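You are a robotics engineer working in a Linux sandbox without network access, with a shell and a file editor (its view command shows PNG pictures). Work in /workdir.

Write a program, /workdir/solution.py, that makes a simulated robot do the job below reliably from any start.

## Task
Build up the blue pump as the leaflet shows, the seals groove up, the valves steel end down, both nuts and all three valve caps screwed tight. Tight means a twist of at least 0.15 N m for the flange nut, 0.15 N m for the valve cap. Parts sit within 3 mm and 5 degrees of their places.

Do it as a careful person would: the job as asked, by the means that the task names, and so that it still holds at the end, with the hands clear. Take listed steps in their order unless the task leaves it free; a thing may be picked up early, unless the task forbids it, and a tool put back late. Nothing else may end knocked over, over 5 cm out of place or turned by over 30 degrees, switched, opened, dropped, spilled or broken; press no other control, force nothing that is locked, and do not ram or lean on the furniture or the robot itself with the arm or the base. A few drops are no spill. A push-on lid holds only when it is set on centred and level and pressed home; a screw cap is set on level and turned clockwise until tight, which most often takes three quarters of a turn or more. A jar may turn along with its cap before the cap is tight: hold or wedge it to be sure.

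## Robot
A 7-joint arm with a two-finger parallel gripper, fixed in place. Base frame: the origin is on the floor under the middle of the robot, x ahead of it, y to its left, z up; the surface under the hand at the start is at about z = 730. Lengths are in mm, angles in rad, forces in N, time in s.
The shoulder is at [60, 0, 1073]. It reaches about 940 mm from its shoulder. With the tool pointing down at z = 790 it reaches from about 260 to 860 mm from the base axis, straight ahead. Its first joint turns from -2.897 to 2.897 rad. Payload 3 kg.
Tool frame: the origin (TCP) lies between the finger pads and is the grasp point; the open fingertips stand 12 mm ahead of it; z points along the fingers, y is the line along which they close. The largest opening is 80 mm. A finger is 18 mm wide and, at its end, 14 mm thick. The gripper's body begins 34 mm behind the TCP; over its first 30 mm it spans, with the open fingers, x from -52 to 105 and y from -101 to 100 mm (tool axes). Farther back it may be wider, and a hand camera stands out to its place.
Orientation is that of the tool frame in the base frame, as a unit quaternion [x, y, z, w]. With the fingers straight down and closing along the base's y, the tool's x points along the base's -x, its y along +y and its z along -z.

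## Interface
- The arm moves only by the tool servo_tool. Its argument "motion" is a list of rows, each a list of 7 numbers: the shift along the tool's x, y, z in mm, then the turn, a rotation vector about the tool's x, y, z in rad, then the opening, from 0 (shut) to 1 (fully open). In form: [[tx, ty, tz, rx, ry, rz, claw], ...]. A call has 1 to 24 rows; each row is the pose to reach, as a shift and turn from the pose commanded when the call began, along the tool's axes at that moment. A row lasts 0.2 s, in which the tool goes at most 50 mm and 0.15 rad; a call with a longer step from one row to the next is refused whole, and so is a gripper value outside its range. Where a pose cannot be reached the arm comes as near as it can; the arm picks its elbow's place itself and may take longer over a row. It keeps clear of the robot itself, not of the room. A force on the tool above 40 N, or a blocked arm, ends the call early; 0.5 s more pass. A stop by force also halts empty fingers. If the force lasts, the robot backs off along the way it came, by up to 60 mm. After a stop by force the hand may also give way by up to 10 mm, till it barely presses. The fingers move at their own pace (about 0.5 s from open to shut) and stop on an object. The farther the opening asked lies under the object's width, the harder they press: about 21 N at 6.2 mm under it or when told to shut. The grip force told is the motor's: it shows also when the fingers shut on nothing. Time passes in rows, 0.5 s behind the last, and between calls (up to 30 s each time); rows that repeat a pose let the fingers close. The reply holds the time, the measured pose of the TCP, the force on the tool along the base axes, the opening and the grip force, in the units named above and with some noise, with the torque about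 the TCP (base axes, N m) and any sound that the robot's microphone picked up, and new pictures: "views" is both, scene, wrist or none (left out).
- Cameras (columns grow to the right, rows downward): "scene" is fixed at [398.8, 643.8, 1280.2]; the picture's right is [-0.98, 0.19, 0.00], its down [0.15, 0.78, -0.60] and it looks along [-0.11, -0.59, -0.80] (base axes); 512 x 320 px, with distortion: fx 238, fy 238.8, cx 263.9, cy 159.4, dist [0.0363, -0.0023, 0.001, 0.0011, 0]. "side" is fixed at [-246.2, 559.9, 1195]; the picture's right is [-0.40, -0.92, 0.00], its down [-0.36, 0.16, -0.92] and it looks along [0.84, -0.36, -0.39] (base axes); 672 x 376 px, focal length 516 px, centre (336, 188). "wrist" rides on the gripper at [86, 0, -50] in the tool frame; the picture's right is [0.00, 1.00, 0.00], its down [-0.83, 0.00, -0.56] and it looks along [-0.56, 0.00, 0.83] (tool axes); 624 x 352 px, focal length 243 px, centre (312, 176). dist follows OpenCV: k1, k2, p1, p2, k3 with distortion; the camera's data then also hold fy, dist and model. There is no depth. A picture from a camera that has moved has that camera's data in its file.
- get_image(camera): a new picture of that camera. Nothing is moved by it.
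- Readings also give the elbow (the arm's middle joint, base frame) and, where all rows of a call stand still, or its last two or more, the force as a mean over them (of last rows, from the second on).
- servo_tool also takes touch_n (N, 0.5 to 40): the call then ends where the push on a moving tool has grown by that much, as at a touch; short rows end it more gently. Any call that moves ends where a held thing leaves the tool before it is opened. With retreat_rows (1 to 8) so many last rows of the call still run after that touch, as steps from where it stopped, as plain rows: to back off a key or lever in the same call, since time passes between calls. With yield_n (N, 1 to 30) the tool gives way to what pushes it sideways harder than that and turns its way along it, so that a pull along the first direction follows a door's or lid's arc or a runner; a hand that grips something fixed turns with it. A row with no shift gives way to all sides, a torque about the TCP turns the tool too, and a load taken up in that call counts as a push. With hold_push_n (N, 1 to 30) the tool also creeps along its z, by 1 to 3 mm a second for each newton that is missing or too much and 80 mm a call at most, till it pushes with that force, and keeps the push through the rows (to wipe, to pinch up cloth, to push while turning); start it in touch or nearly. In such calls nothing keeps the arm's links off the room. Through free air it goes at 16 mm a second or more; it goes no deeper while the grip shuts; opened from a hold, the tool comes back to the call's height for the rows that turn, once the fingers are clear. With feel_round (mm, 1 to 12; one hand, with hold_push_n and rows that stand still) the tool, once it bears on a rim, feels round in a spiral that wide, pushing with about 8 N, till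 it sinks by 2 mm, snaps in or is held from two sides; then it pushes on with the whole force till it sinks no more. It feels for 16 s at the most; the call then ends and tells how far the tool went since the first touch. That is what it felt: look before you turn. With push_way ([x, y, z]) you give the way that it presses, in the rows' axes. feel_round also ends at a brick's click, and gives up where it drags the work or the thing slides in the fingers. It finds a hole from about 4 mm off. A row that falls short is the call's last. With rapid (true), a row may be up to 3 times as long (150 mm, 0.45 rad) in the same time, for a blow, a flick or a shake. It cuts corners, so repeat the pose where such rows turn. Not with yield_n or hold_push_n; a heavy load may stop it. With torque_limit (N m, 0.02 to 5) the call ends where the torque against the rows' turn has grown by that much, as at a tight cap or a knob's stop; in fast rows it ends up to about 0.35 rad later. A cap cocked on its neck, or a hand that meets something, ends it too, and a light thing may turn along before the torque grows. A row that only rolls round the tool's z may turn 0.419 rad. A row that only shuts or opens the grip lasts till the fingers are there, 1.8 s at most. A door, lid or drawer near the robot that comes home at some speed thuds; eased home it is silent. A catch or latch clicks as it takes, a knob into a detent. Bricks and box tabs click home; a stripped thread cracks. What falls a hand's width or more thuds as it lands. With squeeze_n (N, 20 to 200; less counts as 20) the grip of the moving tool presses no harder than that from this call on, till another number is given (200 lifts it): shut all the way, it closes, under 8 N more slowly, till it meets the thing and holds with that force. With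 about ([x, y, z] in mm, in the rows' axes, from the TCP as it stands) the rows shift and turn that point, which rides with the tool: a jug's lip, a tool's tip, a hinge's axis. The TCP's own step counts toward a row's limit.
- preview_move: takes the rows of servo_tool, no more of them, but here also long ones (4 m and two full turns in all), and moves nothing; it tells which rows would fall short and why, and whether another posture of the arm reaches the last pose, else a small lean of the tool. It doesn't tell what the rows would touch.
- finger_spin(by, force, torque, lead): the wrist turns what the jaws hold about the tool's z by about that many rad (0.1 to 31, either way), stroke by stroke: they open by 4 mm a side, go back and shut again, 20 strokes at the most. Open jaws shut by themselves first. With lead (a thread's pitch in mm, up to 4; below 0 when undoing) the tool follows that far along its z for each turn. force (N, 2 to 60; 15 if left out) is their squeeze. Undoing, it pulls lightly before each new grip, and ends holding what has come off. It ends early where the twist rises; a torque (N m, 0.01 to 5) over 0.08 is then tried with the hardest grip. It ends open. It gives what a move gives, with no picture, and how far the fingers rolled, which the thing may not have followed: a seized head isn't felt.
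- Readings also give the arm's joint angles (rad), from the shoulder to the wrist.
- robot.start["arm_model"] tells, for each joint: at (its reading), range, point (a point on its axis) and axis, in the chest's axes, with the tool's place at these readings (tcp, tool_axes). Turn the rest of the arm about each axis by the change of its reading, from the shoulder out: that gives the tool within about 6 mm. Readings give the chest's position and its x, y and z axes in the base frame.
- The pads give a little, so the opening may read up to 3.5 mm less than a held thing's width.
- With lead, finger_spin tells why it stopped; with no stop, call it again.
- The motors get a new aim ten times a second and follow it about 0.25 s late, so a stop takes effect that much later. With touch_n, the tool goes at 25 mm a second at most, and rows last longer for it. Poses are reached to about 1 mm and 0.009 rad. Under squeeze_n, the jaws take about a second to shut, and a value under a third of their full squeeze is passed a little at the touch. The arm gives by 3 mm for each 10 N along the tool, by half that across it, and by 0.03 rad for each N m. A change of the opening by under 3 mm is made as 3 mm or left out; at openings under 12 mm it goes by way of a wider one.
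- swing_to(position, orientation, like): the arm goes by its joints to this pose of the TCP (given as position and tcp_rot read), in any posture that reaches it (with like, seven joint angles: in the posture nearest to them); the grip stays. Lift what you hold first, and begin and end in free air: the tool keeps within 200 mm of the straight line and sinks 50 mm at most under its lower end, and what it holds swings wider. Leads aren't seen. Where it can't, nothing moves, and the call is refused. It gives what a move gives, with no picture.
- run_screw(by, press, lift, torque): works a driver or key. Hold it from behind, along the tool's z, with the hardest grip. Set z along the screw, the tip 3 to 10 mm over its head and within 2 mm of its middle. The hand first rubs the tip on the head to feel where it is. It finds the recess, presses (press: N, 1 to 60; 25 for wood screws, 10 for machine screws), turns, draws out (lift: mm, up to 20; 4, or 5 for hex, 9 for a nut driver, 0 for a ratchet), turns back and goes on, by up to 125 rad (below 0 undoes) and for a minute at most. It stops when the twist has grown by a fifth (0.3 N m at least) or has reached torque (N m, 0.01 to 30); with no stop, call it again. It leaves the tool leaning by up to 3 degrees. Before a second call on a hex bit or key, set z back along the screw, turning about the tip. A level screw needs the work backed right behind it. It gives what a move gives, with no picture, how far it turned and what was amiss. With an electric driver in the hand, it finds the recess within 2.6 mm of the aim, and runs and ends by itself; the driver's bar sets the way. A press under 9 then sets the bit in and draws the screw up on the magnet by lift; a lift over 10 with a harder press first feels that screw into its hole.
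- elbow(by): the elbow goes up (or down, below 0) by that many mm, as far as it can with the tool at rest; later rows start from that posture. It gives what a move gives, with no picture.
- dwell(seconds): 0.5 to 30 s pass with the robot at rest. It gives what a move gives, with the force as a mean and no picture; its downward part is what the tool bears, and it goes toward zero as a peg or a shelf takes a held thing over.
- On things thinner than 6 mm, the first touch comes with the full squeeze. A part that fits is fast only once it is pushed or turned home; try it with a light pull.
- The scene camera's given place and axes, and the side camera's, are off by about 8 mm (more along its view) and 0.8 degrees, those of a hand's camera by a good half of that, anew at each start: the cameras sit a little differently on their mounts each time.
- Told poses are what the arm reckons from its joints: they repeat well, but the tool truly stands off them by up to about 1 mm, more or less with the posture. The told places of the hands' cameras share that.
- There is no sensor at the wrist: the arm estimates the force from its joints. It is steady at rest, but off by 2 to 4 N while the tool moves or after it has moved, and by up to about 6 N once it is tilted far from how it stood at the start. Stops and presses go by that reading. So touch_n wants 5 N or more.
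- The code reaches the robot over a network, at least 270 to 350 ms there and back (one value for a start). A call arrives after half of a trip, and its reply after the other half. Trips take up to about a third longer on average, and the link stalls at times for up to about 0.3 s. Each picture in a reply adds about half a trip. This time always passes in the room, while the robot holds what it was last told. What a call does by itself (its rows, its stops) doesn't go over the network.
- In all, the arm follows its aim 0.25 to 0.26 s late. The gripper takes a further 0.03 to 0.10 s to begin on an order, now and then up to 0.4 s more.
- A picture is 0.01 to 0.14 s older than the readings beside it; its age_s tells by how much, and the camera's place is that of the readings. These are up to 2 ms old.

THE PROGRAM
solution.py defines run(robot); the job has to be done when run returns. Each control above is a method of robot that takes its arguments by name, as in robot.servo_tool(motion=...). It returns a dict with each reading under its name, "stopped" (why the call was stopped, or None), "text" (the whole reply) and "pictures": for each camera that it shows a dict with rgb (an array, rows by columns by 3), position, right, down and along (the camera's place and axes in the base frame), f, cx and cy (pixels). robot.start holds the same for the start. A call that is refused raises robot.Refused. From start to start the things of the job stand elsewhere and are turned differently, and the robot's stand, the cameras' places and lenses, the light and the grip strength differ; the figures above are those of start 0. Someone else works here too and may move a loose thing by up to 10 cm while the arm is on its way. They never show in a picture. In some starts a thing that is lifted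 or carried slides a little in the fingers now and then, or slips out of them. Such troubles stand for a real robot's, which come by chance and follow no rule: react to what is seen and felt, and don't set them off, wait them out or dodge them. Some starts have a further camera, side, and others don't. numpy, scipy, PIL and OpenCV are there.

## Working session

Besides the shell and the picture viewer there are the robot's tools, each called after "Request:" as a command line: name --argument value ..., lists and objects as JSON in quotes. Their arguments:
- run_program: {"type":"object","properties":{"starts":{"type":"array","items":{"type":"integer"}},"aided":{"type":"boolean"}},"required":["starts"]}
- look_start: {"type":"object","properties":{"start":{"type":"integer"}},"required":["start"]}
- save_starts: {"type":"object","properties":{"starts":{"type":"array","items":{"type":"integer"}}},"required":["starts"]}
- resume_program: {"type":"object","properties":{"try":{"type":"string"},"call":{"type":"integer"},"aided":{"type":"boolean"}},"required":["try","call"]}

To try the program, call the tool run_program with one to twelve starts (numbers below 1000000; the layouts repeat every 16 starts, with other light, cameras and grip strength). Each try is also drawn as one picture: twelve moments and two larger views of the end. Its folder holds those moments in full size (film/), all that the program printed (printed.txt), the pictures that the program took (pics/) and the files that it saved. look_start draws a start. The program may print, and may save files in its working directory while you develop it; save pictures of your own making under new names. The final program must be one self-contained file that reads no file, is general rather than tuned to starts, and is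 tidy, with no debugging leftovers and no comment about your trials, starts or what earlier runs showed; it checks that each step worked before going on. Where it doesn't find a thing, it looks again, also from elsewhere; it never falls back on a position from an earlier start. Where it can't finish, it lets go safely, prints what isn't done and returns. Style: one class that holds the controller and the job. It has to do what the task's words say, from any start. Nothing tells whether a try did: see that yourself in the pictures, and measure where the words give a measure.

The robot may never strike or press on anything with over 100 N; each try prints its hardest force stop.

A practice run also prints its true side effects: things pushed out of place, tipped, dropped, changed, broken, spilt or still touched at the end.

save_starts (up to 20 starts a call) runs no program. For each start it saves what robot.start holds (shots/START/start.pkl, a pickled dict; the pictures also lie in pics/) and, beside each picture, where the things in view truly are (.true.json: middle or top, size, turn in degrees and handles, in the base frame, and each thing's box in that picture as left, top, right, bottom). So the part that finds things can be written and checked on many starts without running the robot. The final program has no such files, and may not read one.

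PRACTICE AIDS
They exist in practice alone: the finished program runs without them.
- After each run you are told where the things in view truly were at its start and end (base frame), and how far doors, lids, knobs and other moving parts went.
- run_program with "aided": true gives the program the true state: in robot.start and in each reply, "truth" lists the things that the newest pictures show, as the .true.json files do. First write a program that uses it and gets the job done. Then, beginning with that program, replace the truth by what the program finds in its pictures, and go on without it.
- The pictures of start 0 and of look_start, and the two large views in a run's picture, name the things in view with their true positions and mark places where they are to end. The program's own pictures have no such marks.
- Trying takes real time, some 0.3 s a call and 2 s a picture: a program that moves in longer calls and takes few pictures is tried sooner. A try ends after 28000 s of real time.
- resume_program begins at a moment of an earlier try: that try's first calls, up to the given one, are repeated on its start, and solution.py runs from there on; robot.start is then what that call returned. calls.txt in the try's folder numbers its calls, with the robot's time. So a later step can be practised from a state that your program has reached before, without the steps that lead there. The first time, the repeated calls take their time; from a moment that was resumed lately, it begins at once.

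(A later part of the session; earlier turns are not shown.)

```bash
cd /workdir && cat src/a_head.py src/b_arm.py src/c_cam.py
```

```text
"""Builds up the blue triplex pump: dowels, retainers, seals, head, nuts, valves and caps."""
import math
from types import SimpleNamespace

import cv2
import numpy as np
from scipy import ndimage
from scipy.spatial.transform import Rotation

# Lengths in mm, angles in rad. Heights are in the base frame.
BENCH = 730.0
PLATE = BENCH + 64               # the pump's face, which carries the plungers and the studs
PLUNGER_TOP = PLATE + 28
STUD_TOP = PLATE + 63
HEAD_HEIGHT = 49.0
HEAD_TOP = PLATE + HEAD_HEIGHT
VALVE_FOOT = 5.5                 # how high the valve's steel end reaches
PLUNGERS = (-50.0, 0.0, 50.0)    # places along the pump, from its middle
STUDS = (-92.0, 92.0)
TRAVEL = STUD_TOP + 48           # the TCP's height on the way, clear of the studs
FINGERTIP = 12.0                 # how far the fingertips stand ahead of the TCP
SHOULDER = np.array([60.0, 0.0, 1073.0])
UP = np.array([0.0, 0.0, 1.0])
LEVEL = np.zeros(3)
MOUNT_SLACK = np.array([8, 8, 12, 0.015, 0.015, 0.015, 0.004])    # how far the hand camera's data may be off


def kind_of_part(name, rings, bore, flats, grip, looks):
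    """`rings` gives radius and height from the foot to the top. `grip` gives the TCP's height above the foot and
    the opening that the jaws read when they hold it. `looks` gives, against the mat, the ranges of the lightness
    and the warmth of its rim and of the lightness of its middle."""
    return SimpleNamespace(name=name, rings=rings, radius=rings[0][0], height=rings[-1][1], bore=bore, flats=flats,
                           grip_height=grip[0], grip_width=grip[1], looks=np.array(looks), big=name == 'head', tilt=0.0)


DOWEL = kind_of_part('dowel', ((7.5, 0), (7.5, 12)), 5.3, 0, (14, 14), ((-0.7, 0.4), (-0.1, 0.4), (-3, -0.5)))
RETAINER = kind_of_part('retainer', ((16, 0), (16, 10)), 9.3, 0, (14, 31), ((-0.3, 2), (0.2, 2), (-3, -0.2)))
SEAL = kind_of_part('seal', ((14, 0), (14, 8)), 9.25, 0, (13.5, 26), ((-3, -0.7), (-0.1, 0.4), (-3, -0.2)))
NUT = kind_of_part('nut', ((12, 0), (12, 2.5), (9, 14)), 5, 17, (17, 16.2), ((-0.2, 0.7), (-0.1, 0.2), (-3, -0.5)))
VALVE = kind_of_part('valve', ((8, 0), (7.9, 24)), 0, 0, (27, 14.6), ((0.55, 2), (0.15, 0.55), (0.5, 2)))
CAP = kind_of_part('cap', ((13, 0), (13, 19)), 0, 24, (20, 23.2), ((-0.3, 2), (0.6, 2), (-0.3, 2)))
HEAD = kind_of_part('head', ((27, 0), (27, HEAD_HEIGHT)), 0, 0, (41, 47.2), ())
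LYING_HEAD = kind_of_part('head', HEAD.rings, 0, 0, (45, 49.3), ())
JET = kind_of_part('stray jet', ((7, 0), (9, 7), (9, 13), (6, 20)), 0, 0, (0, 0), ((-0.3, 2), (0.6, 2), (-0.5, 2)))
UNKNOWN = kind_of_part('unknown thing', ((17, 0), (17, 26)), 0, 0, (0, 0), ())


def middle_height(kind, tilt):
    """How high the middle of a part is when it touches the bench at this tilt."""
    return max(radius * math.sin(tilt) - (z - kind.height / 2) * math.cos(tilt) for radius, z in kind.rings)


def fallen(upright, *states):
    """The ways in which a part may lie after a fall, each given as tilt and grip width. A quarter turn takes each
    to the one before, its `then`. The yaw of a fallen thing is where its top points."""
    kinds = [upright]
    for degrees, width in states:
        tilt = math.radians(degrees)
        middle = middle_height(upright, tilt)
        kinds.append(SimpleNamespace(
            name=upright.name, upright=upright, tilt=tilt, then=kinds[-1], middle=middle,
            radius=math.hypot(upright.radius, upright.height / 2 * math.sin(tilt)),
            height=middle + middle_height(upright, math.pi - tilt), flats=0, big=False, grip_height=16.3,
            grip_width=width))
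    return kinds[1:]


FALLEN = (*fallen(DOWEL, (90, 14)), *fallen(RETAINER, (90, 31)), *fallen(SEAL, (90, 26), (180, 26)),
          *fallen(NUT, (108, 20.5), (180, 20.5)), *fallen(VALVE, (90, 14.6), (180, 14.6)),
          *fallen(CAP, (90, 23.2), (180, 23.2)))
TURNING = (0.8, -0.44)           # the pitches of the hand between which a fallen part is turned


def leaflet_step(kind, places, rim, release, seat, probe=0.0, push=8):
    """The part's foot meets `rim` where it is off its place, is let go at `release` and ends at `seat`.
    The fingertips, `probe` apart, then press on its top with the force `push`."""
    return SimpleNamespace(kind=kind, places=places, rim=rim, release=release, seat=seat, probe=probe, push=push)


STEPS = (leaflet_step(DOWEL, STUDS, STUD_TOP, PLATE + 22, PLATE, 12),
         leaflet_step(RETAINER, PLUNGERS, PLUNGER_TOP, PLATE + 10, PLATE, 20.5),
         leaflet_step(SEAL, PLUNGERS, PLUNGER_TOP, PLATE + 13, PLATE + RETAINER.height, 20.5, 13),
         leaflet_step(HEAD, (0.0,), STUD_TOP, PLATE, PLATE, 28, 15),
         leaflet_step(NUT, STUDS, STUD_TOP, STUD_TOP - 9, HEAD_TOP, 12),
         leaflet_step(VALVE, PLUNGERS, HEAD_TOP - 7, HEAD_TOP - 13, HEAD_TOP - 16),
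         leaflet_step(CAP, PLUNGERS, HEAD_TOP + 8, HEAD_TOP - 4, HEAD_TOP - 4.5))
TIPPING = 0.75                   # the roll at which the head nearly balances on the rim of its foot
THREAD_PITCH = 1.5
FLAT = math.pi / 3               # from one flat of a hexagon to the next
TIGHT = 0.3                      # N m
SEATED = 2.2                     # how high a part that is home may feel
SEARCH = ((0, 0), (1.3, 0), (-1.3, 0), (2.6, 0), (-2.6, 0), (0, 1), (0, -1), (3.9, 0), (-3.9, 0))    # tool x, y


def turn(vector):
    return Rotation.from_rotvec(vector).as_matrix()


def heading(angle):
    return np.array([math.cos(angle), math.sin(angle), 0.0])


def bearing(position):
    """The direction in which the arm points to reach a place."""
    return math.atan2(position[1] - SHOULDER[1], position[0] - SHOULDER[0])


def wrap(angle):
    return (angle + math.pi) % (2 * math.pi) - math.pi


def at_height(position, z):
    return np.array([position[0], position[1], z], float)


def ramp(value, low, high):
    return np.clip((value - low) / (high - low), 0, 1)


def blur(image, sigma):
    """A wide Gaussian blur, worked out at a quarter of the size."""
    small = cv2.resize(image, None, fx=0.25, fy=0.25, interpolation=cv2.INTER_AREA)
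    return cv2.resize(cv2.GaussianBlur(small, (0, 0), sigma / 4), image.shape[1::-1])


def disc(radius):
    size = 2 * round(radius) + 1
    return cv2.getStructuringElement(cv2.MORPH_ELLIPSE, (size, size))


def box(half_x, half_y, low, high):
    return np.array([(x, y, z) for x in (-half_x, half_x) for y in (-half_y, half_y) for z in (low, high)], float)


def post(y, radius, low, high):
    return np.vstack([arc((0, y, z), radius, 10)[:, :3] for z in (low, high)])


def tool_axes(yaw, lean=LEVEL):
    """Fingers down and the hand camera looking toward `yaw`; `lean` rolls and pitches the hand from there."""
    return turn(yaw * UP) @ turn(lean) @ np.diag([-1.0, 1.0, -1.0])


def pitched(angle):
    """The lean that lifts the hand camera and tips its view down, toward the vertical."""
    return np.array([0.0, angle, 0.0])


def stretch(position, axes):
    """The distance from the shoulder to the wrist at this pose; 719 with the arm straight."""
    last_joint = position - 207 * axes[:, 2] - SHOULDER
    axial = last_joint @ axes[:, 2]
    return math.hypot(math.sqrt(last_joint @ last_joint - axial ** 2) - 88, axial)


def wrist_points(position, axes):
    """Points on the underside of the wrist and the forearm at this pose."""
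    last_joint = position - 207 * axes[:, 2]
    aside = np.cross(axes[:, 2], SHOULDER - last_joint)
    aside /= np.linalg.norm(aside)
    wrist = last_joint + 88 * np.cross(aside, axes[:, 2])
    inward = (SHOULDER - wrist) / np.linalg.norm(SHOULDER - wrist)
    a, b = np.meshgrid(np.arange(-120, 121, 12), np.arange(-36, 160, 12))
    return wrist + a.reshape(-1, 1) * aside + b.reshape(-1, 1) * inward - 58 * UP


def hand_points(opening):
    """Points on the fingers, the gripper's body, its camera and the wrist, in the tool frame."""
    def sheet(xs, ys, zs, spacing=6):
        spans = [np.linspace(*span, 1 + math.ceil((span[1] - span[0]) / spacing)) for span in (xs, ys, zs)]
        return np.stack(np.meshgrid(*spans), -1).reshape(-1, 3)

    finger = np.vstack([sheet((-9, 9), (opening / 2, opening / 2 + thick), (z, z), 5)
                        for thick, z in ((14, 12), (18, 2), (22, -8), (26, -18))])
    return np.vstack([
        finger, finger * [1, -1, 1], sheet((-22, 22), (-102, 102), (-34, -34)),
        sheet((-32, 32), (-60, 60), (-45, -45), 8), sheet((-26, 26), (-102, 102), (-115, -55), 30),
        sheet((-52, -30), (-15, 15), (-43, -43)), sheet((76, 110), (-15, 15), (-45, -45)),
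        sheet((-52, 110), (-15, 15), (-84, -72), 15), *[arc((0, 0, z), 50, 16)[:, :3] for z in (-120, -170, -220)]])


def segment(a, b, count):
    """Points and tangents along a straight edge."""
    a, b = np.array(a, float), np.array(b, float)
    along = (np.arange(count)[:, None] + 0.5) / count
    return np.hstack([a + (b - a) * along, np.tile((b - a) / np.linalg.norm(b - a), (count, 1))])


def arc(centre, radius, count, middle=0.0, sweep=2 * math.pi):
    """Points and tangents along a level arc."""
    a = middle + sweep * ((np.arange(count) + 0.5) / count - 0.5)
    x, y, zero = np.cos(a), np.sin(a), np.zeros(count)
    return np.hstack([np.array(centre) + radius * np.stack([x, y, zero], 1), np.stack([-y, x, zero], 1)])


def flanks(centre, radius, low, high, count, eye):
    """The two outline edges of an upright cylinder, as seen from `eye`."""
    toward = eye[:2] - centre
    facing = math.atan2(toward[1], toward[0])
    aside = math.acos(min(1.0, radius / np.linalg.norm(toward)))
    feet = [centre + radius * heading(facing + side)[:2] for side in (-aside, aside)]
    return np.vstack([segment((*foot, low), (*foot, high), count) for foot in feet])


def slab(half_x, half_y, low, high, eye, spacing=5.0):
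    """The outline of a flat box: its lower edges on the sides that face `eye`, else its upper ones."""
    corners = [(half_x, -half_y), (half_x, half_y), (-half_x, half_y), (-half_x, -half_y)]
    facing = [eye[0] > half_x, eye[1] > half_y, eye[0] < -half_x, eye[1] < -half_y]
    edges = []
    for a, b, near in zip(corners, corners[1:] + corners[:1], facing):
        z = low if near else high
        edges.append(segment((*a, z), (*b, z), int(math.dist(a, b) / spacing)))
    return np.vstack(edges)


def unhidden(edges, eye, half_x, half_y, z):
    """Drops the edge points that a level rectangle at height z hides from `eye`."""
    share = (z - edges[:, 2]) / (eye[2] - edges[:, 2])
    crossing = edges[:, :2] + share[:, None] * (eye[:2] - edges[:, :2])
    return edges[(share <= 0) | (abs(crossing[:, 0]) > half_x) | (abs(crossing[:, 1]) > half_y)]


def pump_edges(eye):
    """Edges of the bare pump; x across it, y along it, z above the bench."""
    base = unhidden(unhidden(slab(52, 112, 2, 6.7, eye), eye, 27, 109, 58), eye, 39, 88, 37)
    plungers = [arc((0, y, 90.6), 9, 24) for y in PLUNGERS]
    studs = [flanks(np.array([0, y]), 4.8, 71, 121, 10, eye) for y in STUDS]
    return np.vstack([base, slab(24.15, 106.1, 51.6, 63.9, eye), *plungers, *studs])


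def head_edges(eye):
    """Edges on top of the head, in the same axes."""
    bosses = [arc((0, y, HEAD_HEIGHT), radius, 24) for y in PLUNGERS for radius in (20, 12)]
    ears = [arc((0, y, HEAD_HEIGHT), radius, 16) for y in STUDS for radius in (12.5, 5.4)]
    return np.vstack(bosses + ears)


def lying_edges(eye):
    """Edges of the head on its side, its top toward x."""
    rims = [arc((0, y, z), radius, 9, math.pi, 2.2) for z in (0, HEAD_HEIGHT)
            for places, radius in ((PLUNGERS, 20), (STUDS, 12.5)) for y in places]
    webs = [segment((x, side * y, 2), (x, side * y, 30), 5) for side in (-1, 1)
            for x, y in ((-9, 17.9), (-9, 32.1), (-9, 67.9), (-9, 83.3), (0, 104.5))]
    tube = [segment((-20, -60, z), (-20, 60, z), 24) for z in (33, 43)]
    edges, tipped = np.vstack(rims + webs + tube), turn([0, math.radians(85), 0])
    return np.hstack([(edges[:, :3] - HEAD_HEIGHT / 2 * UP) @ tipped.T + 23 * UP, edges[:, 3:] @ tipped.T])


def upright_pattern(across, along):
    """Weights that answer to the pale rings on top of the head."""
    boss, ear = [np.min([np.hypot(across, along - at) for at in places], 0) for places in (PLUNGERS, STUDS)]
    rings, holes, around = [zone / zone.sum() for zone in (
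        (abs(boss - 16) < 4) | (abs(ear - 9) < 3.5), ear < 4.5,
        (abs(boss - 30) < 5) & (abs(across) > 25) | (abs(ear - 19) < 5) & (abs(along) > 78))]
    return rings - 0.3 * holes - 0.7 * around


def lying_pattern(across, along):
    """Weights that answer to the outline of the head on its side."""
    body, sides, ends = [zone / zone.sum() for zone in (
        (abs(across) < 22) & (abs(along) < 102), (abs(abs(across) - 33) < 6) & (abs(along) < 102),
        (abs(across) < 22) & (abs(abs(along) - 112) < 6))]
    return body - 0.5 * sides - 0.3 * ends


def hexagon(flats, z):
    corners = [(*(flats / math.sqrt(3) * heading(k * math.pi / 3))[:2], z) for k in range(7)]
    return np.vstack([segment(a, b, 7)[1:-1] for a, b in zip(corners, corners[1:])])


def part_edges(kind, eye):
    """Edges of an upright small part, from the middle of its foot."""
    top, facing = kind.rings[-1][0], math.atan2(eye[1], eye[0])
    edges = [hexagon(kind.flats, kind.height - 1.2) if kind.flats else arc((0, 0, kind.height - 0.6), top, 28)]
    if kind is not CAP:
        edges.append(arc((0, 0, VALVE_FOOT if kind is VALVE else 0.7), kind.radius, 14, facing, 2.8))
    if kind.bore:
        edges.append(arc((0, 0, kind.height - 0.4), kind.bore, 20))
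    if not kind.flats and np.hypot(*eye[:2]) > 0.3 * eye[2]:
        edges.append(flanks(np.zeros(2), kind.radius, kind.height / 4, kind.height - 1, 3, eye))
    return np.vstack(edges)


def pump_solids():
    """Convex bodies that make up the bare pump."""
    return [box(52, 112, 0, 7), box(40, 92, 0, 48), box(25, 107, 0, 64), box(12, 122, 0, 45),
            *[post(y, 9.5, 64, 92) for y in PLUNGERS], *[post(y, 5.5, 64, 127) for y in STUDS]]


def head_solids(foot):
    return [box(25, 77, foot, foot + HEAD_HEIGHT), *[post(y, 13.5, foot, foot + HEAD_HEIGHT) for y in STUDS],
            box(9, 92, foot, foot + HEAD_HEIGHT)]


def solids_of(kind):
    """Convex bodies that make up a loose thing."""
    if kind.big:
        return head_solids(0) if kind is HEAD else [box(26, 106, 0, HEAD_HEIGHT)]
    return [post(0, kind.radius + 1, 0, kind.height)]
class PumpBuilder:
    """Moves the arm, reads the pictures and does the job."""

    def __init__(self, robot):
        self.robot = robot
        self.note(robot.start)
        self.opening = self.width
        self.mount = np.zeros(7)     # the hand camera's error: shift, turn, focal length
        self.pump = None             # middle of the pump's foot
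        self.back = None             # direction from the bench's front to its back
        self.mat = None              # colour of the mat
        self.bench = None            # grid over the bench, for the three maps that follow
        self.tape = None             # where the yellow lines run
< truncated lines 313-390 >
    def settle(self, position, yaw, lean=LEVEL, tolerance=0.45):
        """Works off the small error that a move leaves."""
        axes = tool_axes(yaw, lean)
        for _ in range(5):
            off = position - self.position
            twist = Rotation.from_matrix(axes @ self.axes.T).as_rotvec()
            if np.linalg.norm(off[:2]) < tolerance and abs(off[2]) < 0.8 and np.linalg.norm(twist) < 0.009:
                return
            gain = min(0.7, 30 / np.linalg.norm(off), 0.1 / max(np.linalg.norm(twist), 1e-9))
            self.follow([(self.position + gain * off, turn(gain * twist) @ self.axes)])

    def stay(self, rows, **options):
        return self.follow([(self.position, self.axes)] * rows, **options)

    def jaws(self, opening):
        self.opening = opening
        self.stay(3)

    # -------------------------------------------------------------- cameras

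    def snap(self):
        """A picture from the hand camera, taken at rest."""
        picture = self.robot.get_image(camera='wrist')['pictures']['wrist']
        left, _, right = np.linalg.svd(np.stack([picture[k] for k in ('right', 'down', 'along')], 1))
        view = SimpleNamespace(
            rgb=np.asarray(picture['rgb']), eye=np.array(picture['position'], float), axes=left @ right,
            f=picture['f'], centre=np.array([picture['cx'], picture['cy']]) - 0.5)
        view.clear = self.finger_mask(view)
        return view

    def camera(self, view, mount=None):
        """The camera's true place and its 3 x 4 projection matrix."""
        mount = self.mount if mount is None else mount
        eye = view.eye + view.axes @ mount[:3]
        f = view.f * (1 + mount[6])
        lens = np.array([[f, 0, view.centre[0]], [0, f, view.centre[1]], [0, 0, 1]])
        matrix = lens @ (view.axes @ turn(mount[3:6])).T
        return eye, np.hstack([matrix, -matrix @ eye[:, None]])

    def project(self, view, points, mount=None):
        matrix = self.camera(view, mount)[1]
        image = points @ matrix[:, :3].T + matrix[:, 3]
        return image[..., :2] / np.maximum(image[..., 2:], 1.0)

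    def finger_mask(self, view):
        """1 where the fingers do not cover the picture."""
        mask = np.ones(view.rgb.shape[:2], np.uint8)
        slack = 1.5 if self.mount.any() else 8.0
        for side in (-1, 1):
            corners = [(x, side * (self.width / 2 + y), z)
                       for x in (-10 - slack, 10 + slack)
                       for y, z in ((-slack, 12 + slack), (15 + slack, 12 + slack), (28 + slack, -18),
                                    (-slack, -40), (30 + slack, -40))]
            pixels = self.project(view, self.position + np.array(corners) @ self.axes.T)
            cv2.fillConvexPoly(mask, cv2.convexHull(np.round(pixels).astype(np.int32)), 0)
        return mask

    def grid(self, centre, half_across, half_along, cell, back=None):
        """A level grid round `centre`: rows run toward the bench's back, columns to its left."""
        back = heading(self.back if back is None else back)
        left = np.cross(UP, back)
        rows, columns = round(half_across / cell), round(half_along / cell)
        return SimpleNamespace(origin=at_height(centre, 0) - cell * (rows * back + columns * left), cell=cell,
                               down=cell * back, right=cell * left, shape=(2 * rows + 1, 2 * columns + 1))

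    @staticmethod
    def place_of(grid, row, column):
        return grid.origin + row * grid.down + column * grid.right

    @staticmethod
    def cell_of(grid, points):
        offset = (points - grid.origin) / grid.cell ** 2
        return offset @ grid.down, offset @ grid.right

    def homography(self, view, grid, z):
        plane = np.vstack([np.stack([grid.right, grid.down, grid.origin + z * UP], 1), [0, 0, 1]])
        return self.camera(view)[1] @ plane

    def flatten(self, view, image, grid, z):
        """Lays an image of this view onto the grid at height z."""
        return cv2.warpPerspective(image, self.homography(view, grid, z), grid.shape[::-1],
                                   flags=cv2.INTER_LINEAR | cv2.WARP_INVERSE_MAP)

    @staticmethod
    def nearest_edges(view, pixels, normals, reach):
        """How far along its normal each pixel has to go to lie on an edge, and whether there is one."""
        if not hasattr(view, 'smooth'):
            view.smooth = cv2.GaussianBlur(view.rgb.astype(np.float32), (0, 0), 0.6)
        steps = np.arange(-reach - 1, reach + 1.01, 0.25)
        profile = 0
        for aside in (-1, 0, 1):
            spots = (pixels + aside * normals[:, ::-1] * [1, -1])[:, None] + normals[:, None] * steps[:, None]
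            spots = spots.astype(np.float32)
            profile = profile + cv2.remap(view.smooth, spots[..., 0], spots[..., 1], cv2.INTER_CUBIC) / 3
        slope = np.linalg.norm(profile[:, 4:] - profile[:, :-4], axis=2)
        before, here, after, steps = slope[:, :-2], slope[:, 1:-1], slope[:, 2:], steps[3:-3]
        merit = np.where((here >= after) & (here > before), np.sqrt(here) * np.exp(-2 * (steps / reach) ** 2), 0)
        best = np.arange(len(pixels)), merit.argmax(1)
        fine = (before[best] - after[best]) / (2 * (before[best] - 2 * here[best] + after[best]) - 1e-9)
        found = (merit[best] > 0) & (here[best] > 1.5 + 0.04 * profile.mean((1, 2)))
        return steps[best[1]] + 0.25 * np.clip(fine, -1, 1), found

    def fit(self, views, edges, pose, slack, reaches, mount_slack=None):
        """Moves a model till its edges lie on those in the views.

        `edges(eye)` gives the model's edges in its own frame. `pose` is x, y, z, tip about x and y, and yaw;
        `slack` tells how far each may be off (0 holds it). With `mount_slack` the camera is calibrated too.
        Returns the pose and the share of the edge points in sight that were matched.
        """
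        start = np.concatenate([pose, self.mount])
        slack = np.concatenate([slack, np.zeros(7) if mount_slack is None else mount_slack])
        free = np.flatnonzero(slack)
        values, share = start.copy(), 0.0

        def axes_of(v):
            return turn([v[3], v[4], 0]) @ turn(v[5] * UP)

        def pixels_of(v, view, points):
            return self.project(view, v[:3] + points @ axes_of(v).T, v[6:])

        for reach in reaches:
            matches, in_sight = [], 0
            for view in views:
                model = edges((self.camera(view, values[6:])[0] - values[:3]) @ axes_of(values))
                pixels = pixels_of(values, view, model[:, :3])
                inside = np.all((pixels > 4) & (pixels < np.array(view.clear.shape[::-1]) - 5), 1)
                inside[inside] = view.clear[tuple(np.round(pixels[inside]).astype(int).T[::-1])] > 0
                if not inside.any():
                    continue
                model, pixels = model[inside], pixels[inside]
                tangents = pixels_of(values, view, model[:, :3] + 0.1 * model[:, 3:]) - pixels
                normals = tangents[:, ::-1] * [1, -1] / np.linalg.norm(tangents, axis=1, keepdims=True)
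                offsets, found = self.nearest_edges(view, pixels, normals, reach)
                matches.append((view, model[found, :3], (pixels + normals * offsets[:, None])[found], normals[found]))
                in_sight += len(model)

            def misfit(v):
                return np.concatenate([((pixels_of(v, view, points) - goal) * normal).sum(1)
                                       for view, points, goal, normal in matches])

            if sum(len(match[1]) for match in matches) < 8:
                return start[:6], 0.0
            error = misfit(values)
            slopes = np.stack([(misfit(values + 1e-3 * slack[k] * np.eye(13)[k]) - error) / 1e-3 for k in free], 1)
            drift = (values - start)[free] / slack[free]
            change = np.zeros(len(free))
            for _ in range(12):
                weight = 1 / (1 + ((error + slopes @ change) / (0.2 * reach)) ** 2) ** 2
                change = np.linalg.solve(slopes.T @ (slopes * weight[:, None]) + np.eye(len(free)),
                                         -slopes.T @ (weight * error) - drift)
            values[free] += change * slack[free]
            share = np.sum(abs(error + slopes @ change) < 0.8) / in_sight
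        self.mount = values[6:]
        return values[:6], share

    # ----------------------------------------------------------------- pump

    def pump_guesses(self):
        """Places in the scene camera's picture with something blue amid green, the likeliest first."""
        picture = self.robot.get_image(camera='scene')['pictures']['scene']
        cell = 4.0
        x, y = np.meshgrid(np.arange(-100, 950, cell), np.arange(-850, 850, cell), indexing='ij')
        points = np.stack([x, y, np.full_like(x, BENCH + 25)], -1).reshape(-1, 3) - picture['position']
        points = points @ np.stack([picture[k] for k in ('right', 'down', 'along')], 1)
        points[:, 2] = np.maximum(points[:, 2], 0.4 * np.linalg.norm(points[:, :2], axis=1))
        lens = np.array([[picture['f'], 0, picture['cx']], [0, picture.get('fy', picture['f']), picture['cy']],
                         [0, 0, 1]], float)
        pixels = cv2.projectPoints(points, LEVEL, LEVEL, lens, np.array(picture.get('dist', [0.0] * 5), float))[0]
        flat = cv2.remap(np.asarray(picture['rgb']), pixels.reshape(*x.shape, 2).astype(np.float32), None,
                         cv2.INTER_LINEAR)
        red, green, blue = cv2.split(np.log(cv2.GaussianBlur(flat.astype(np.float32), (0, 0), 0.7) + 6))
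        bluish = ramp(blue - red, 0.15, 0.45) * ramp(blue - green, 0.03, 0.18)
        greenish = ((green - red > 0.05) & (green - blue > 0.05)).astype(np.float32)
        merit = cv2.GaussianBlur(bluish, (0, 0), 45 / cell) * cv2.GaussianBlur(greenish, (0, 0), 70 / cell) ** 2
        merit[abs(np.hypot(x - SHOULDER[0], y) - 540) > 220] = 0
        guesses = []
        for _ in range(5):
            best = np.unravel_index(merit.argmax(), merit.shape)
            guesses.append(np.array([x[best], y[best], BENCH]))
            merit[np.hypot(x - x[best], y - y[best]) < 170] = -1
        return guesses

    def spot_pump(self, view, near):
        """The pose of the best match for a pale plate between two blue flanks."""
        grid = self.grid(near, 260, 260, 2.5, back=0.0)
        flat = self.flatten(view, view.rgb, grid, PLATE - 4).astype(np.float32)
        red, green, blue = cv2.split(np.log(cv2.GaussianBlur(flat, (0, 0), 0.7) + 6))
        light, bluish = (red + green + blue) / 3, ramp(blue - red, 0, 0.4)
        greenish = ramp(green - (red + blue) / 2, 0, 0.2)
        x, y = np.meshgrid(*[np.arange(-130, 131, grid.cell)] * 2, indexing='ij')
        best = (-np.inf,)
        for yaw in np.radians(np.arange(-90, 90, 3)):
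            across, along = abs(x * math.cos(yaw) + y * math.sin(yaw)), abs(y * math.cos(yaw) - x * math.sin(yaw))
            top, sides, ends = [(zone / zone.sum()).astype(np.float32) for zone in (
                (across < 23) & (along < 106), (abs(across - 31) < 5) & (along < 75),
                (across < 23) & (abs(along - 117) < 8))]
            merit = (cv2.filter2D(np.minimum(light, 5.0), -1, top - 0.7 * sides - 0.3 * ends)
                     + cv2.filter2D(bluish, -1, 1.5 * sides - top) - cv2.filter2D(greenish, -1, top + 0.5 * sides))
            cell = np.unravel_index(merit.argmax(), merit.shape)
            if merit[cell] > best[0]:
                best = merit[cell], np.array([*self.place_of(grid, *cell)[:2], BENCH, 0, 0, yaw])
        return best[1]

    def on_bench(self, across, along, z):
        """A point given from the pump's middle: toward the bench's back, and to its left."""
        return at_height(self.pump + across * heading(self.back) + along * heading(self.back + math.pi / 2), z)

    def set_pump(self, pose):
        self.pump = pose[:3]
        self.back = wrap(pose[5] if heading(pose[5]) @ self.pump > 0 else pose[5] + math.pi)

    def look_from(self, position, yaw, pitch=0.0):
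        twist = np.clip(self.unwrap(yaw, position) - bearing(position), -1.8, 2.85)
        self.go(position, bearing(position) + twist, pitched(pitch))
        return self.snap()

    def calibrate(self, views, pose):
        """Fits the pump's pose and the camera's mount, taking the views in one by one. Starts over from
        other guesses of the mount till the edges match."""
        chance = np.random.default_rng(0)
        best = 0.0, pose, self.mount
        for attempt in range(15):
            self.mount = 0.6 * min(attempt, 1) * MOUNT_SLACK * chance.normal(size=7)
            fitted = pose
            for count in range(1, len(views) + 1):
                fitted, share = self.fit(views[:count], pump_edges, fitted, [15, 15, 0, 0, 0, 0.05], (9, 6, 4, 3),
                                         MOUNT_SLACK)
            if share > best[0]:
                best = share, fitted, self.mount
            if attempt >= 2 and best[0] > 0.7:
                break
        share, pose, self.mount = best
        DBG('calib', attempt, pose, share, self.mount)
        if share < 0.55:
            raise RuntimeError('the hand camera could not be calibrated on the pump')
        return pose

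    def find_pump(self):
        """Finds the pump and, on its edges, calibrates the hand camera."""
        self.opening = 0.0
        for guess in self.pump_guesses():
            yaw = bearing(guess)
            self.mount = np.zeros(7)
            view = self.look_from(at_height(guess - 70 * heading(yaw), 1050), yaw, 0.3)
            pose, _ = self.fit([view], pump_edges, self.spot_pump(view, guess), [20, 20, 20, 0, 0, 0.1], (5, 3))
            pose, share = self.fit([view], pump_edges, pose, [9, 9, 9, 0.02, 0.02, 0.05], (3, 2))
            DBG('guess', guess, pose, share)
            if share > 0.5:
                break
        else:
            raise RuntimeError('the pump was not found')
        pose[2:5] = BENCH, 0, 0
        self.set_pump(pose)
        views = [view]
        for turned, across, z, pitch in ((0, -40, 960, 0.4), (-0.9, 0, 930, 0.1), (0.9, 0, 930, 0.1),
                                         (1.57, 0, 940, 0.4), (2.4, 0, 930, 0.1), (3.14, 10, 940, 0.3)):
            views.append(self.look_from(self.on_bench(across, 0, z), self.back + turned, pitch))
        pose = self.calibrate(views, pose)
        self.set_pump(pose)
        self.opening = 70.0
        for turned, along, z in ((3.14, 0, 885), (1.57, 50, 885), (1.57, 50, 848), (1.57, 0, 885), (0, 0, 885),
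                                 (-1.57, 0, 885), (-1.57, -50, 848), (-1.57, -50, 885)):
            views.append(self.look_from(self.on_bench(0, along, z), self.back + turned))
        pose, share = self.fit(views[1:], pump_edges, pose, [5, 5, 0, 0, 0, 0.02], (4, 3, 2, 2, 2), MOUNT_SLACK)
        self.set_pump(pose)
        DBG('calib', pose, share, self.mount)
        return views
```

```bash
cd /workdir && cat src/d_see.py src/e_plan.py
```

```text
    # ---------------------------------------------------------------- bench

    @staticmethod
    def tones(view):
        """Lightness, greenness and warmth of each pixel."""
        red, green, blue = cv2.split(np.log(cv2.GaussianBlur(view.rgb.astype(np.float32), (0, 0), 0.7) + 6))
        return cv2.merge([(red + green + blue) / 3, green - (red + blue) / 2, red - blue])

    def learn_mat(self, views):
        """Takes the mat's colour from round the pump."""
        grid = self.grid(self.pump, 150, 220, 4.0)
        tones = np.concatenate([self.flatten(view, self.tones(view), grid, BENCH)
                                [self.flatten(view, view.clear, grid, BENCH) > 0] for view in views])
        self.mat = np.median(tones[tones[:, 1] > 0.06], 0)

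    def contrast(self, view):
        """Gives the view `tone`, the colour against that of the mat near by, and `solid`: 1 where it is no mat."""
        if hasattr(view, 'solid'):
            return
        tones = self.tones(view)
        greenish = (abs(tones[..., 1] - self.mat[1] - 0.02) < 0.08) & (abs(tones[..., 2] - self.mat[2]) < 0.16)
        weight = greenish = cv2.erode(greenish.astype(np.float32), disc(1)) * view.clear
        mat = tones.copy()
        mat[..., 1:] = self.mat[1:]
        for sigma in (16, 9):
            mat = (blur(tones * weight[..., None], sigma) + 0.02 * mat) / (blur(weight, sigma)[..., None] + 0.02)
            unlike = np.linalg.norm((tones - mat) / np.float32([0.33, 0.065, 0.15]), axis=2)
            weight = greenish * cv2.erode((unlike < 1).astype(np.float32), disc(1))
        view.tone, view.solid = tones - mat, ramp(unlike, 0.8, 1.5).astype(np.float32)

    def built_solids(self):
        """The pump as far as it is built."""
        on_top = head_solids(PLATE - BENCH) + [box(14, 105, HEAD_TOP - BENCH, STUD_TOP - BENCH)]
        return pump_solids() + (on_top if self.head_on else [])

    def cover(self, view, solids, place, yaw):
        """Takes what these bodies hide out of the view's `open` area."""
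        for solid in solids:
            pixels = self.project(view, at_height(place, BENCH) + solid @ turn(yaw * UP).T)
            hull = cv2.convexHull(np.round(np.clip(pixels, -9000, 9000)).astype(np.int32))
            cv2.fillConvexPoly(view.open, hull, 0)
            cv2.polylines(view.open, [hull], True, 0, 4)

    def merged(self, views, image, grid, z):
        """The mean of `image(view)` over the views that see a cell, and the count of these views."""
        total, count = 0, 0
        for view in views:
            seen = self.flatten(view, view.open, grid, z)
            total, count = total + seen * self.flatten(view, image(view), grid, z), count + seen
        return total / np.maximum(count, 0.5), count

    def learn_tape(self, views):
        """Finds the yellow lines on the mat."""
        yellow, _ = self.merged(views, lambda view: np.float32(view.tone[..., 2] > 0.4), self.bench, BENCH)
        lines = cv2.morphologyEx(np.uint8(yellow > 0.6), cv2.MORPH_CLOSE, np.ones((25, 1)))
        lines = cv2.morphologyEx(lines, cv2.MORPH_OPEN, np.ones((130, 1)))
        self.tape = cv2.dilate(lines, np.ones((81, 3))).astype(np.float32)

    def uncover(self, view):
        """Gives the view `open`: 1 where it can tell whether something lies on the bench."""
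        self.contrast(view)
        view.open = view.clear.astype(np.float32)
        self.cover(view, self.built_solids(), self.pump, self.back)

    def hide_tape(self, view):
        tape = cv2.warpPerspective(self.tape, self.homography(view, self.bench, BENCH), view.open.shape[::-1])
        view.open[(tape > 0.1) & (view.tone[..., 2] > 0.05) & (view.tone[..., 0] > -0.1)] = 0

    def placements(self, image, pattern):
        """Poses on the bench at which a pattern matches this map, the best first."""
        x, y = np.meshgrid(*[np.arange(-120, 121, self.bench.cell)] * 2, indexing='ij')
        guesses = []
        for turned in np.radians(np.arange(-90, 90, 4)):
            across, along = x * math.cos(turned) + y * math.sin(turned), y * math.cos(turned) - x * math.sin(turned)
            merit = cv2.filter2D(image, -1, np.float32(pattern(across, along)))
            cell = np.unravel_index(merit.argmax(), merit.shape)
            guesses.append((merit[cell], [*self.place_of(self.bench, *cell)[:2], BENCH, 0, 0, self.back + turned]))
        DBG('head merits', [round(float(g[0]), 2) for g in sorted(guesses, reverse=True)[:8]])
        return [np.array(pose) for _, pose in sorted(guesses, reverse=True)[:8]]

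    def find_head(self, views):
        """The head, if these views show it standing or lying on the bench."""
        pale, _ = self.merged(views, lambda view: np.clip(view.tone[..., 0], -0.5, 0.6) * view.solid
                              - ramp(view.tone[..., 2], 0.25, 0.5), self.bench, BENCH + HEAD_HEIGHT)
        for guess in self.placements(pale, upright_pattern):
            pose, share = self.fit(views, head_edges, guess, [5, 5, 0, 0, 0, 0.06], (4, 3, 2))
            DBG('head', pose, share)
            if share > 0.55:
                return SimpleNamespace(kind=HEAD, place=pose[:3], yaw=pose[5])
        solid, _ = self.merged(views, lambda view: 2 * view.solid - 1, self.bench, BENCH + 28)
        fits = [self.fit(views, lying_edges, guess + [*shift * heading(guess[5]), 0, 0, flip], [5, 5, 0, 0, 0, 0.06],
                         (6, 4, 3, 2))
                for guess in self.placements(solid, lying_pattern) for flip in (0, math.pi)
                for shift in (-6, -3, 0, 3, 6)]
        pose, share = max(fits, key=lambda fit: fit[1])
        DBG('head lying', pose, sorted(round(float(fit[1]), 2) for fit in fits)[::-1][:8])
        return SimpleNamespace(kind=LYING_HEAD, place=pose[:3], yaw=pose[5]) if share > 0.45 else None

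    def blobs(self, views, grid):
        """Places where all views agree that something small stands on the mat."""
        solid, count = self.merged(views, lambda view: view.solid, grid, BENCH + 3)
        known = np.float32(count > 0.5)
        solid = ramp(solid, 0.55, 0.9) * known
        reach = np.hypot(*np.meshgrid(*[np.arange(-12, 13) * grid.cell] * 2))
        merit = 0
        for radius in (7.5, 10, 13, 16):
            inner, outer = [cv2.filter2D(solid, -1, np.float32(zone / zone.sum()))
                            / np.maximum(cv2.filter2D(known, -1, np.float32(zone / zone.sum())), 0.4)
                            for zone in (reach < radius, abs(reach - radius - 4.5) < 2.5)]
            merit = np.maximum(merit, inner - 1.2 * outer)
        peaks = (merit > 0.45) & (merit == cv2.dilate(merit, disc(16 / grid.cell)))
        return [self.place_of(grid, *cell) + BENCH * UP for cell in np.argwhere(peaks)]

    def outline_match(self, views, place, kind):
        """How many square mm of blob an upright part of this kind explains, and where it stands best."""
        grid, play = self.grid(place, 64, 64, 1.0), 6
        rings = np.vstack([arc(place + z * UP, radius + 0.8, 20)[:, :3] for radius, z in kind.rings])
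        gain = 0
        for view in views:
            eye = self.camera(view)[0]
            shadow = eye + (rings - eye) * ((eye[2] - BENCH) / (eye[2] - rings[:, 2:]))
            corners = np.stack(self.cell_of(grid, shadow)[::-1], 1) - play
            outline = np.zeros(np.array(grid.shape) - 2 * play, np.uint8)
            cv2.fillConvexPoly(outline, cv2.convexHull(np.int32(corners * 16)), 255, cv2.LINE_8, 4)
            signed = self.flatten(view, (2 * view.solid - 1) * view.open, grid, BENCH)
            gain = gain + cv2.matchTemplate(signed, np.float32(outline) / 255, cv2.TM_CCORR) / len(views)
        row, column = np.unravel_index(gain.argmax(), gain.shape)
        return gain[row, column], place + (row - play) * grid.down + (column - play) * grid.right

    def sample(self, view, image, points):
        pixels = self.project(view, points).astype(np.float32)
        return cv2.remap(image, pixels[None], None, cv2.INTER_LINEAR)[0]

    def top_tone(self, views, place, kind, radius):
        ring = arc(place + kind.height * UP, radius, 16)[:, :3]
        return np.median([self.sample(view, view.tone, ring).mean(0) for view in views], 0)

    def witnesses(self, views, place):
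        """The views that show this place best."""
        ring = np.vstack([arc(place + z * UP, 10, 8)[:, :3] for z in (0, 16)])
        rated = [(np.mean(self.sample(view, view.open, ring)), math.dist(view.eye, place), view) for view in views]
        rated = [(seen - distance / 1000, view) for seen, distance, view in rated
                 if seen > 0.45 and math.dist(view.eye[:2], place[:2]) < 1.5 * (view.eye[2] - BENCH)]
        return [view for _, view in sorted(rated, key=lambda pair: -pair[0])[:8]]

    def edge_strength(self, view, points, tangents):
        """From 0 to 1: how sharply the picture changes across these bits of edge."""
        if not hasattr(view, 'slopes'):
            logs = np.log(cv2.GaussianBlur(view.rgb.astype(np.float32), (0, 0), 0.7) + 8)
            view.slopes = [cv2.Sobel(logs, -1, dx, 1 - dx, scale=0.125) for dx in (1, 0)]
        pixels = self.project(view, points)
        way = self.project(view, points + 0.1 * tangents) - pixels
        way /= np.linalg.norm(way, axis=-1, keepdims=True) + 1e-9
        gx, gy, clear = [cv2.remap(image, pixels.astype(np.float32), None, cv2.INTER_LINEAR)
                         for image in (*view.slopes, view.clear)]
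        across = np.linalg.norm(gx * way[..., 1:] - gy * way[..., :1], axis=-1)
        along = np.linalg.norm(gx * way[..., :1] + gy * way[..., 1:], axis=-1)
        slope = np.maximum(across - along, 0)
        return clear * slope / (slope + 0.08), clear

    def pin(self, views, kind, place, play, yaw=None):
        """The exact place of an upright small part that stands within `play` of `place`, its yaw, and how well
        its edges match."""
        steps = np.arange(-play, play + 0.1, 0.5)
        shifts = np.array([(x, y, 0) for x in steps for y in steps])
        best = -1,
        for yaw in np.arange(6) * math.pi / 18 if kind.flats else [0.0]:
            axes, total, count = turn(yaw * UP), 0, 1e-6
            for view in views:
                edges = part_edges(kind, (view.eye - place) @ axes)
                strength, clear = self.edge_strength(view, place + shifts[:, None] + edges[:, :3] @ axes.T,
                                                     edges[:, 3:] @ axes.T)
                total, count = total + strength.sum(1), count + np.maximum(clear.sum(1), len(edges) / 2)
            merit = total / count
            if merit.max() > best[0]:
                best = merit.max(), [*(place + shifts[merit.argmax()]), 0, 0, yaw]
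        pose, share = self.fit(views, lambda eye: part_edges(kind, eye), best[1],
                               [1, 1, 0, 0, 0, 0.1 * bool(kind.flats)], (1.5, 1.5))
        return pose[:3], pose[5], best[0], share

    def identify(self, views, place):
        """What stands at this place, going by its outline, its edges and its colours."""
        thing = SimpleNamespace(kind=UNKNOWN, place=place, yaw=0.0, score=1.42)
        views = self.witnesses(views, place)
        matches = [(*self.outline_match(views, place, kind), kind)
                   for kind in (DOWEL, RETAINER, SEAL, NUT, VALVE, CAP, JET)] if views else []
        most = max([gain for gain, _, _ in matches] + [100])
        for gain, spot, kind in matches:
            if gain < 0.75 * most:
                continue
            spot, yaw, _, share = self.pin(views[:4], kind, spot, 3) if kind is not JET else (spot, 0, 0, 0.55)
            rim = self.top_tone(views, spot, kind, (kind.rings[-1][0] + kind.bore) / 2)
            looks = np.array([rim[0], rim[2], self.top_tone(views, spot, kind, 2)[0]])
            score = gain / most + share - 2 * abs(looks - np.clip(looks, *kind.looks.T)).sum()
            if score > thing.score:
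                thing = SimpleNamespace(kind=kind, place=spot, yaw=yaw, score=score)
        return thing

    @staticmethod
    def side_shadows(big, across, along):
        """The wedges beside the leaflet that it hides from the camera but does not fill."""
        front = across[(big * (across[:, None] > 100)).argmax(0)]
        middle = abs(along) < 100
        slope, offset = np.polyfit(along[middle], front[middle], 1)
        behind = across[:, None] - slope * along - offset
        off_the_edge = along[abs(front - slope * along - offset) > 5]
        ends = off_the_edge[off_the_edge < 0].max(initial=-999), off_the_edge[off_the_edge > 0].min(initial=999)
        if not 300 < ends[1] - ends[0] < 600:
            return np.zeros(big.shape, bool)
        aside = np.maximum(ends[0] - along - slope * behind, along + slope * behind - ends[1])
        return (aside > 2) & (aside < np.minimum(behind + 8, 70)) & (across[:, None] < 290)

    def map_bench(self, views):
        """Maps the big things round the work: a wall, leaflets that lean back, and low things at the side."""
        solid, count = self.merged(views, lambda view: view.solid, self.bench, BENCH + 3)
        across, along = [(np.arange(size) - size // 2) * self.bench.cell for size in self.bench.shape]
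        taken = np.uint8(np.where(count > 0.5, solid > 0.8, across[:, None] > 150))
        big = taken * cv2.dilate(cv2.morphologyEx(taken, cv2.MORPH_OPEN, disc(10)), disc(4))
        heights, upright = np.float32(100 * big), big * ~self.side_shadows(big, across, along)
        rising = 0
        for row in np.flatnonzero(across > 100):
            heights[row] = rising = upright[row] * (rising + 1.9 * self.bench.cell)
        off_the_bench = (across < 0) & (big[:, abs(along) < 200].mean(1) > 0.8)
        heights[across < across[off_the_bench].max(initial=-999) + 14] = 0
        heights[:, big[abs(across + 50) < 150].mean(0) > 0.95] = 1000
        self.fixed, self.bare = heights, 1 - big

    def missing(self, kind):
        return sum(step.kind is kind for step, _ in self.to_do)

    def read_bench(self, views):
        """Lists the loose things that these views show and maps the rest."""
        for view in views:
            self.uncover(view)
        if self.tape is None:
            self.learn_tape(views)
        head = None if self.head_on else self.find_head(views)
        for view in views:
            self.hide_tape(view)
            if head:
                self.cover(view, solids_of(head.kind), head.place, head.yaw)
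        self.map_bench(views)
        things = sorted((self.identify(views, place) for place in self.blobs(views, self.bench)),
                        key=lambda thing: -thing.score)
        for step in STEPS:
            for surplus in [thing for thing in things if thing.kind is step.kind][self.missing(step.kind):]:
                surplus.kind = UNKNOWN
        self.things = things + [head] * bool(head)
        DBG(THINGS(self))

    # ------------------------------------------------------------- planning

    def height_map(self, without=()):
        """How tall everything on the bench is."""
        bodies = [(solid, self.pump, self.back) for solid in self.built_solids()]
        for thing in self.things:
            if not any(thing is other for other in without):
                bodies += [(solid, thing.place, thing.yaw) for solid in solids_of(thing.kind)]
        heights = np.zeros_like(self.fixed)
        for solid, place, yaw in sorted(bodies, key=lambda body: body[0][:, 2].max()):
            cells = np.stack(self.cell_of(self.bench, place + solid @ turn(yaw * UP).T)[::-1], 1)
            cv2.fillConvexPoly(heights, cv2.convexHull(np.int32(np.round(cells))), solid[:, 2].max())
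        return np.maximum(heights, self.fixed)

    def grown(self, heights, margin):
        wider = cv2.dilate(heights, disc(margin / self.bench.cell))
        return wider + (wider > 0) * min(0.7 * margin, 6)

    def clears(self, heights, position, axes, points):
        points = np.vstack([position + points @ axes.T, wrist_points(position, axes)])
        cells = np.clip(np.round(self.cell_of(self.bench, points)).astype(int).T, 0, np.array(heights.shape) - 1)
        return np.all(points[:, 2] - BENCH > heights[tuple(cells.T)])

    def choose(self, poses, opening, without=()):
        """The best of these poses, each given as position, yaw, lean and cost. None if all of them hit something."""
        heights, points = self.height_map(without), hand_points(opening)
        rooms = [(worth, self.grown(heights, margin))
                 for margin, worth in ((2, 0), (4, 6), (6, 8.5), (8, 10), (12, 11.5), (18, 12))]
        best = None
        for position, yaw, lean, cost in sorted(poses, key=lambda pose: pose[3]):
            if best and 12 - cost < best.merit:
                break
            axes, twist = tool_axes(yaw, lean), abs(self.unwrap(yaw, position) - bearing(position) - 0.79)
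            strain = max(0, stretch(position, axes) - 703)
            outward = axes[:, 2] @ heading(bearing(position)) - (math.dist(position[:2], SHOULDER[:2]) - 220) / 500
            if twist > 2.62 or strain > 10 or outward > 0.1:
                continue
            cost += 8 * sum(math.dist(position, grip.position) < 12 and abs(wrap(yaw - grip.yaw)) < 0.3
                            and math.dist(lean, grip.lean) < 0.15 for grip in self.failed)
            for worth, room in rooms:
                if not self.clears(room, position, axes, points):
                    break
                merit = worth - cost - 0.5 * twist - 4 * max(0, twist - 2) - 0.7 * strain
                if best is None or merit > best.merit:
                    best = SimpleNamespace(position=position, yaw=yaw, lean=lean, opening=opening, merit=merit,
                                           worth=worth, cost=cost)
        return best

    def plan_grip(self, thing, without=()):
        """How to take a thing: with the hand upright if there is room and reach for that, else leaning."""
        kind = thing.kind
        opening = kind.grip_width + 13
        if kind.big:
            return self.choose([(thing.place + (kind.grip_height + higher) * UP, thing.yaw + side,
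                                 np.array([roll, 0, 0]), 0.4 * higher + 25 * abs(roll) + 2 * math.ceil(abs(roll) / 0.2))
                                for side in (-math.pi / 2, math.pi / 2) for higher in ((0, 3, 6) if kind is HEAD else [0])
                                for roll in (0, -0.09, 0.09, -0.17, 0.17, -0.26, 0.26)], opening, [thing, *without])
        if kind.tilt:
            ways = np.radians(np.arange(0, 360, 15)) if kind.tilt == math.pi else [thing.yaw]
            poses = [(thing.place + kind.grip_height * UP, way + math.pi * (pitch < 0), pitched(pitch), 0)
                     for way in ways for pitch in TURNING]
            poses += [(thing.place + kind.grip_height * UP, way + side, pitched(pitch), 9 + abs(pitch))
                      for way in ways for side in (0, math.pi) for pitch in (-0.2, 0, 0.2, 0.4, 0.6)]
            return self.choose(poses, opening + 4, [thing, *without])
        opening += 3 * bool(kind.flats)
        points, poses = hand_points(opening), []
        for roll in 0.08 * np.arange(-3, 4):
            for pitch in 0.1 * np.arange(-4, 8):
                lean = np.array([roll, pitch, 0])
                lowest = max(kind.grip_height, 1.5 - (points @ tool_axes(0, lean)[2]).min())
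                for height in (lowest, lowest + 3):
                    overlap = kind.height - height + FINGERTIP * math.cos(pitch) - abs(roll) * kind.grip_width / 2
                    cost = 4 * lean.any() + 6 * abs(pitch) + 25 * abs(roll) + (height - lowest) + max(0, 5 - overlap)
                    if overlap > 2.5:
                        poses += [(thing.place + height * UP, thing.yaw + turned, lean,
                                   cost + 2 * abs(wrap(6 * turned)) * bool(kind.flats))
                                  for turned in np.radians(np.arange(0, 360, 5))]
        return self.choose(poses, opening, [thing, *without])

    @staticmethod
    def serves(grip, kind):
        """Whether this grip does for fitting an upright part, or for turning a fallen one."""
        return grip.lean[1] in TURNING if kind.tilt else not grip.lean.any()

    def hindered(self, thing):
        """How many of the parts that are due before this thing could not be taken with it on the bench."""
        due = [step.kind for step, _ in self.to_do]
        due = due[:next((k for k, kind in enumerate(due) if kind is thing.kind), 0)]
        parts = [part for part in self.things if any(part.kind is kind for kind in due)
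                 and math.dist(part.place, thing.place) < thing.kind.radius + (190 if thing.kind.big else 110)]
        self.things.append(thing)
        grips = [(self.plan_grip(part), part.kind is due[0]) for part in parts]
        self.things.pop()
        return sum(1 + 2 * urgent for grip, urgent in grips if not (grip and grip.worth))

    def free_spot(self, held, kind):
        """Where to stand the held thing so that the upright hand can take it: the hand's pose, and the thing there."""
        free = np.uint8(self.height_map() == 0) & self.bare
        room = np.minimum(cv2.distanceTransform(free, cv2.DIST_L2, 5) * self.bench.cell, 70)
        if held.kind.big:
            room = cv2.erode(room, np.ones((1, round(170 / self.bench.cell))))
        across, along = np.meshgrid(*[(np.arange(size) - size // 2) * self.bench.cell for size in self.bench.shape],
                                    indexing='ij')
        merit = np.where((abs(across + 60) < 145) & (abs(along) < 230) & (room > held.kind.radius + 4),
                         room + 20 - 0.03 * np.hypot(across + 100, along), 0)
        yaws = (-math.pi / 2, math.pi / 2) if held.kind.big else np.radians(np.arange(0, 360, 10))
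        spots = []
        while merit.max() > 0 and len(spots) < 14 and all(flaws for flaws, _, _ in spots):
            cell = np.unravel_index(merit.argmax(), merit.shape)
            merit[np.hypot(across - across[cell], along - along[cell]) < 30] = 0
            place = at_height(self.place_of(self.bench, *cell), BENCH)
            pose = self.choose([(place + held.height * UP, self.back + yaw, held.grip.lean, 0) for yaw in yaws],
                               held.grip.opening)
            if pose:
                thing = SimpleNamespace(kind=kind, place=place, yaw=pose.yaw + held.turned)
                grip = self.plan_grip(thing)
                if grip:
                    spots.append((self.hindered(thing) + 2 * (not self.serves(grip, thing.kind)) + (min(pose.worth, grip.worth) < 6),
                                  pose, thing))
        if not spots:
            raise RuntimeError(f'there is no room to put the {held.kind.name} down')
        DBG('spots', [int(s[0]) for s in spots])
        return min(spots, key=lambda spot: spot[0])[1:]

    def tipping_pose(self, held):
        """A pose of the hand, leaning away from the robot or sideways, in which the head that it holds lying stands
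        on the rim of its foot. None if there is no room."""
        free = cv2.erode(np.uint8(self.height_map() == 0) & self.bare, disc(3))
        footprint = np.array([(x, y, 0) for x in range(-45, 46, 10) for y in range(-105, 106, 10)])
        lean = np.array([math.copysign(TIPPING, math.sin(held.turned)), 0, 0])
        from_rim = turn([0, -TIPPING, 0]) @ [HEAD_HEIGHT / 2, 0, held.height - 2]
        poses = []
        for across in range(-200, -40, 8):
            for along in range(-200, 201, 16):
                rim = self.on_bench(across, along, BENCH)
                for top in self.back + np.radians(np.arange(60, 301, 15)):
                    cells = np.round(self.cell_of(self.bench, rim + footprint @ turn(top * UP).T)).astype(int)
                    if math.cos(top - bearing(rim)) < 0.3 and free[tuple(cells)].all():
                        poses.append((rim + turn(top * UP) @ from_rim, top - held.turned, lean,
                                      0.01 * math.hypot(across + 130, along)))
        return self.choose(poses, HEAD_HEIGHT + 3)

    def next_pick(self, kind):
        """The part of this kind that is easiest to take, or a thing that has to make room for one; and its grip."""
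        parts = [thing for thing in self.things if thing.kind.name == kind.name]
        plans = [(grip.merit, part, grip) for part in parts for grip in [self.plan_grip(part)] if grip]
        if not any(grip.worth for _, _, grip in plans):
            for part in parts:
                for other in self.things:
                    if other is not part and other.kind.grip_width and math.dist(other.place, part.place) < 170:
                        after, grip = self.plan_grip(part, [other]), self.plan_grip(other)
                        if after and grip:
                            plans.append((min(after.merit, grip.merit) - 3, other, grip))
        return max(plans, key=lambda plan: plan[0], default=(0, None, None))[1:]
```

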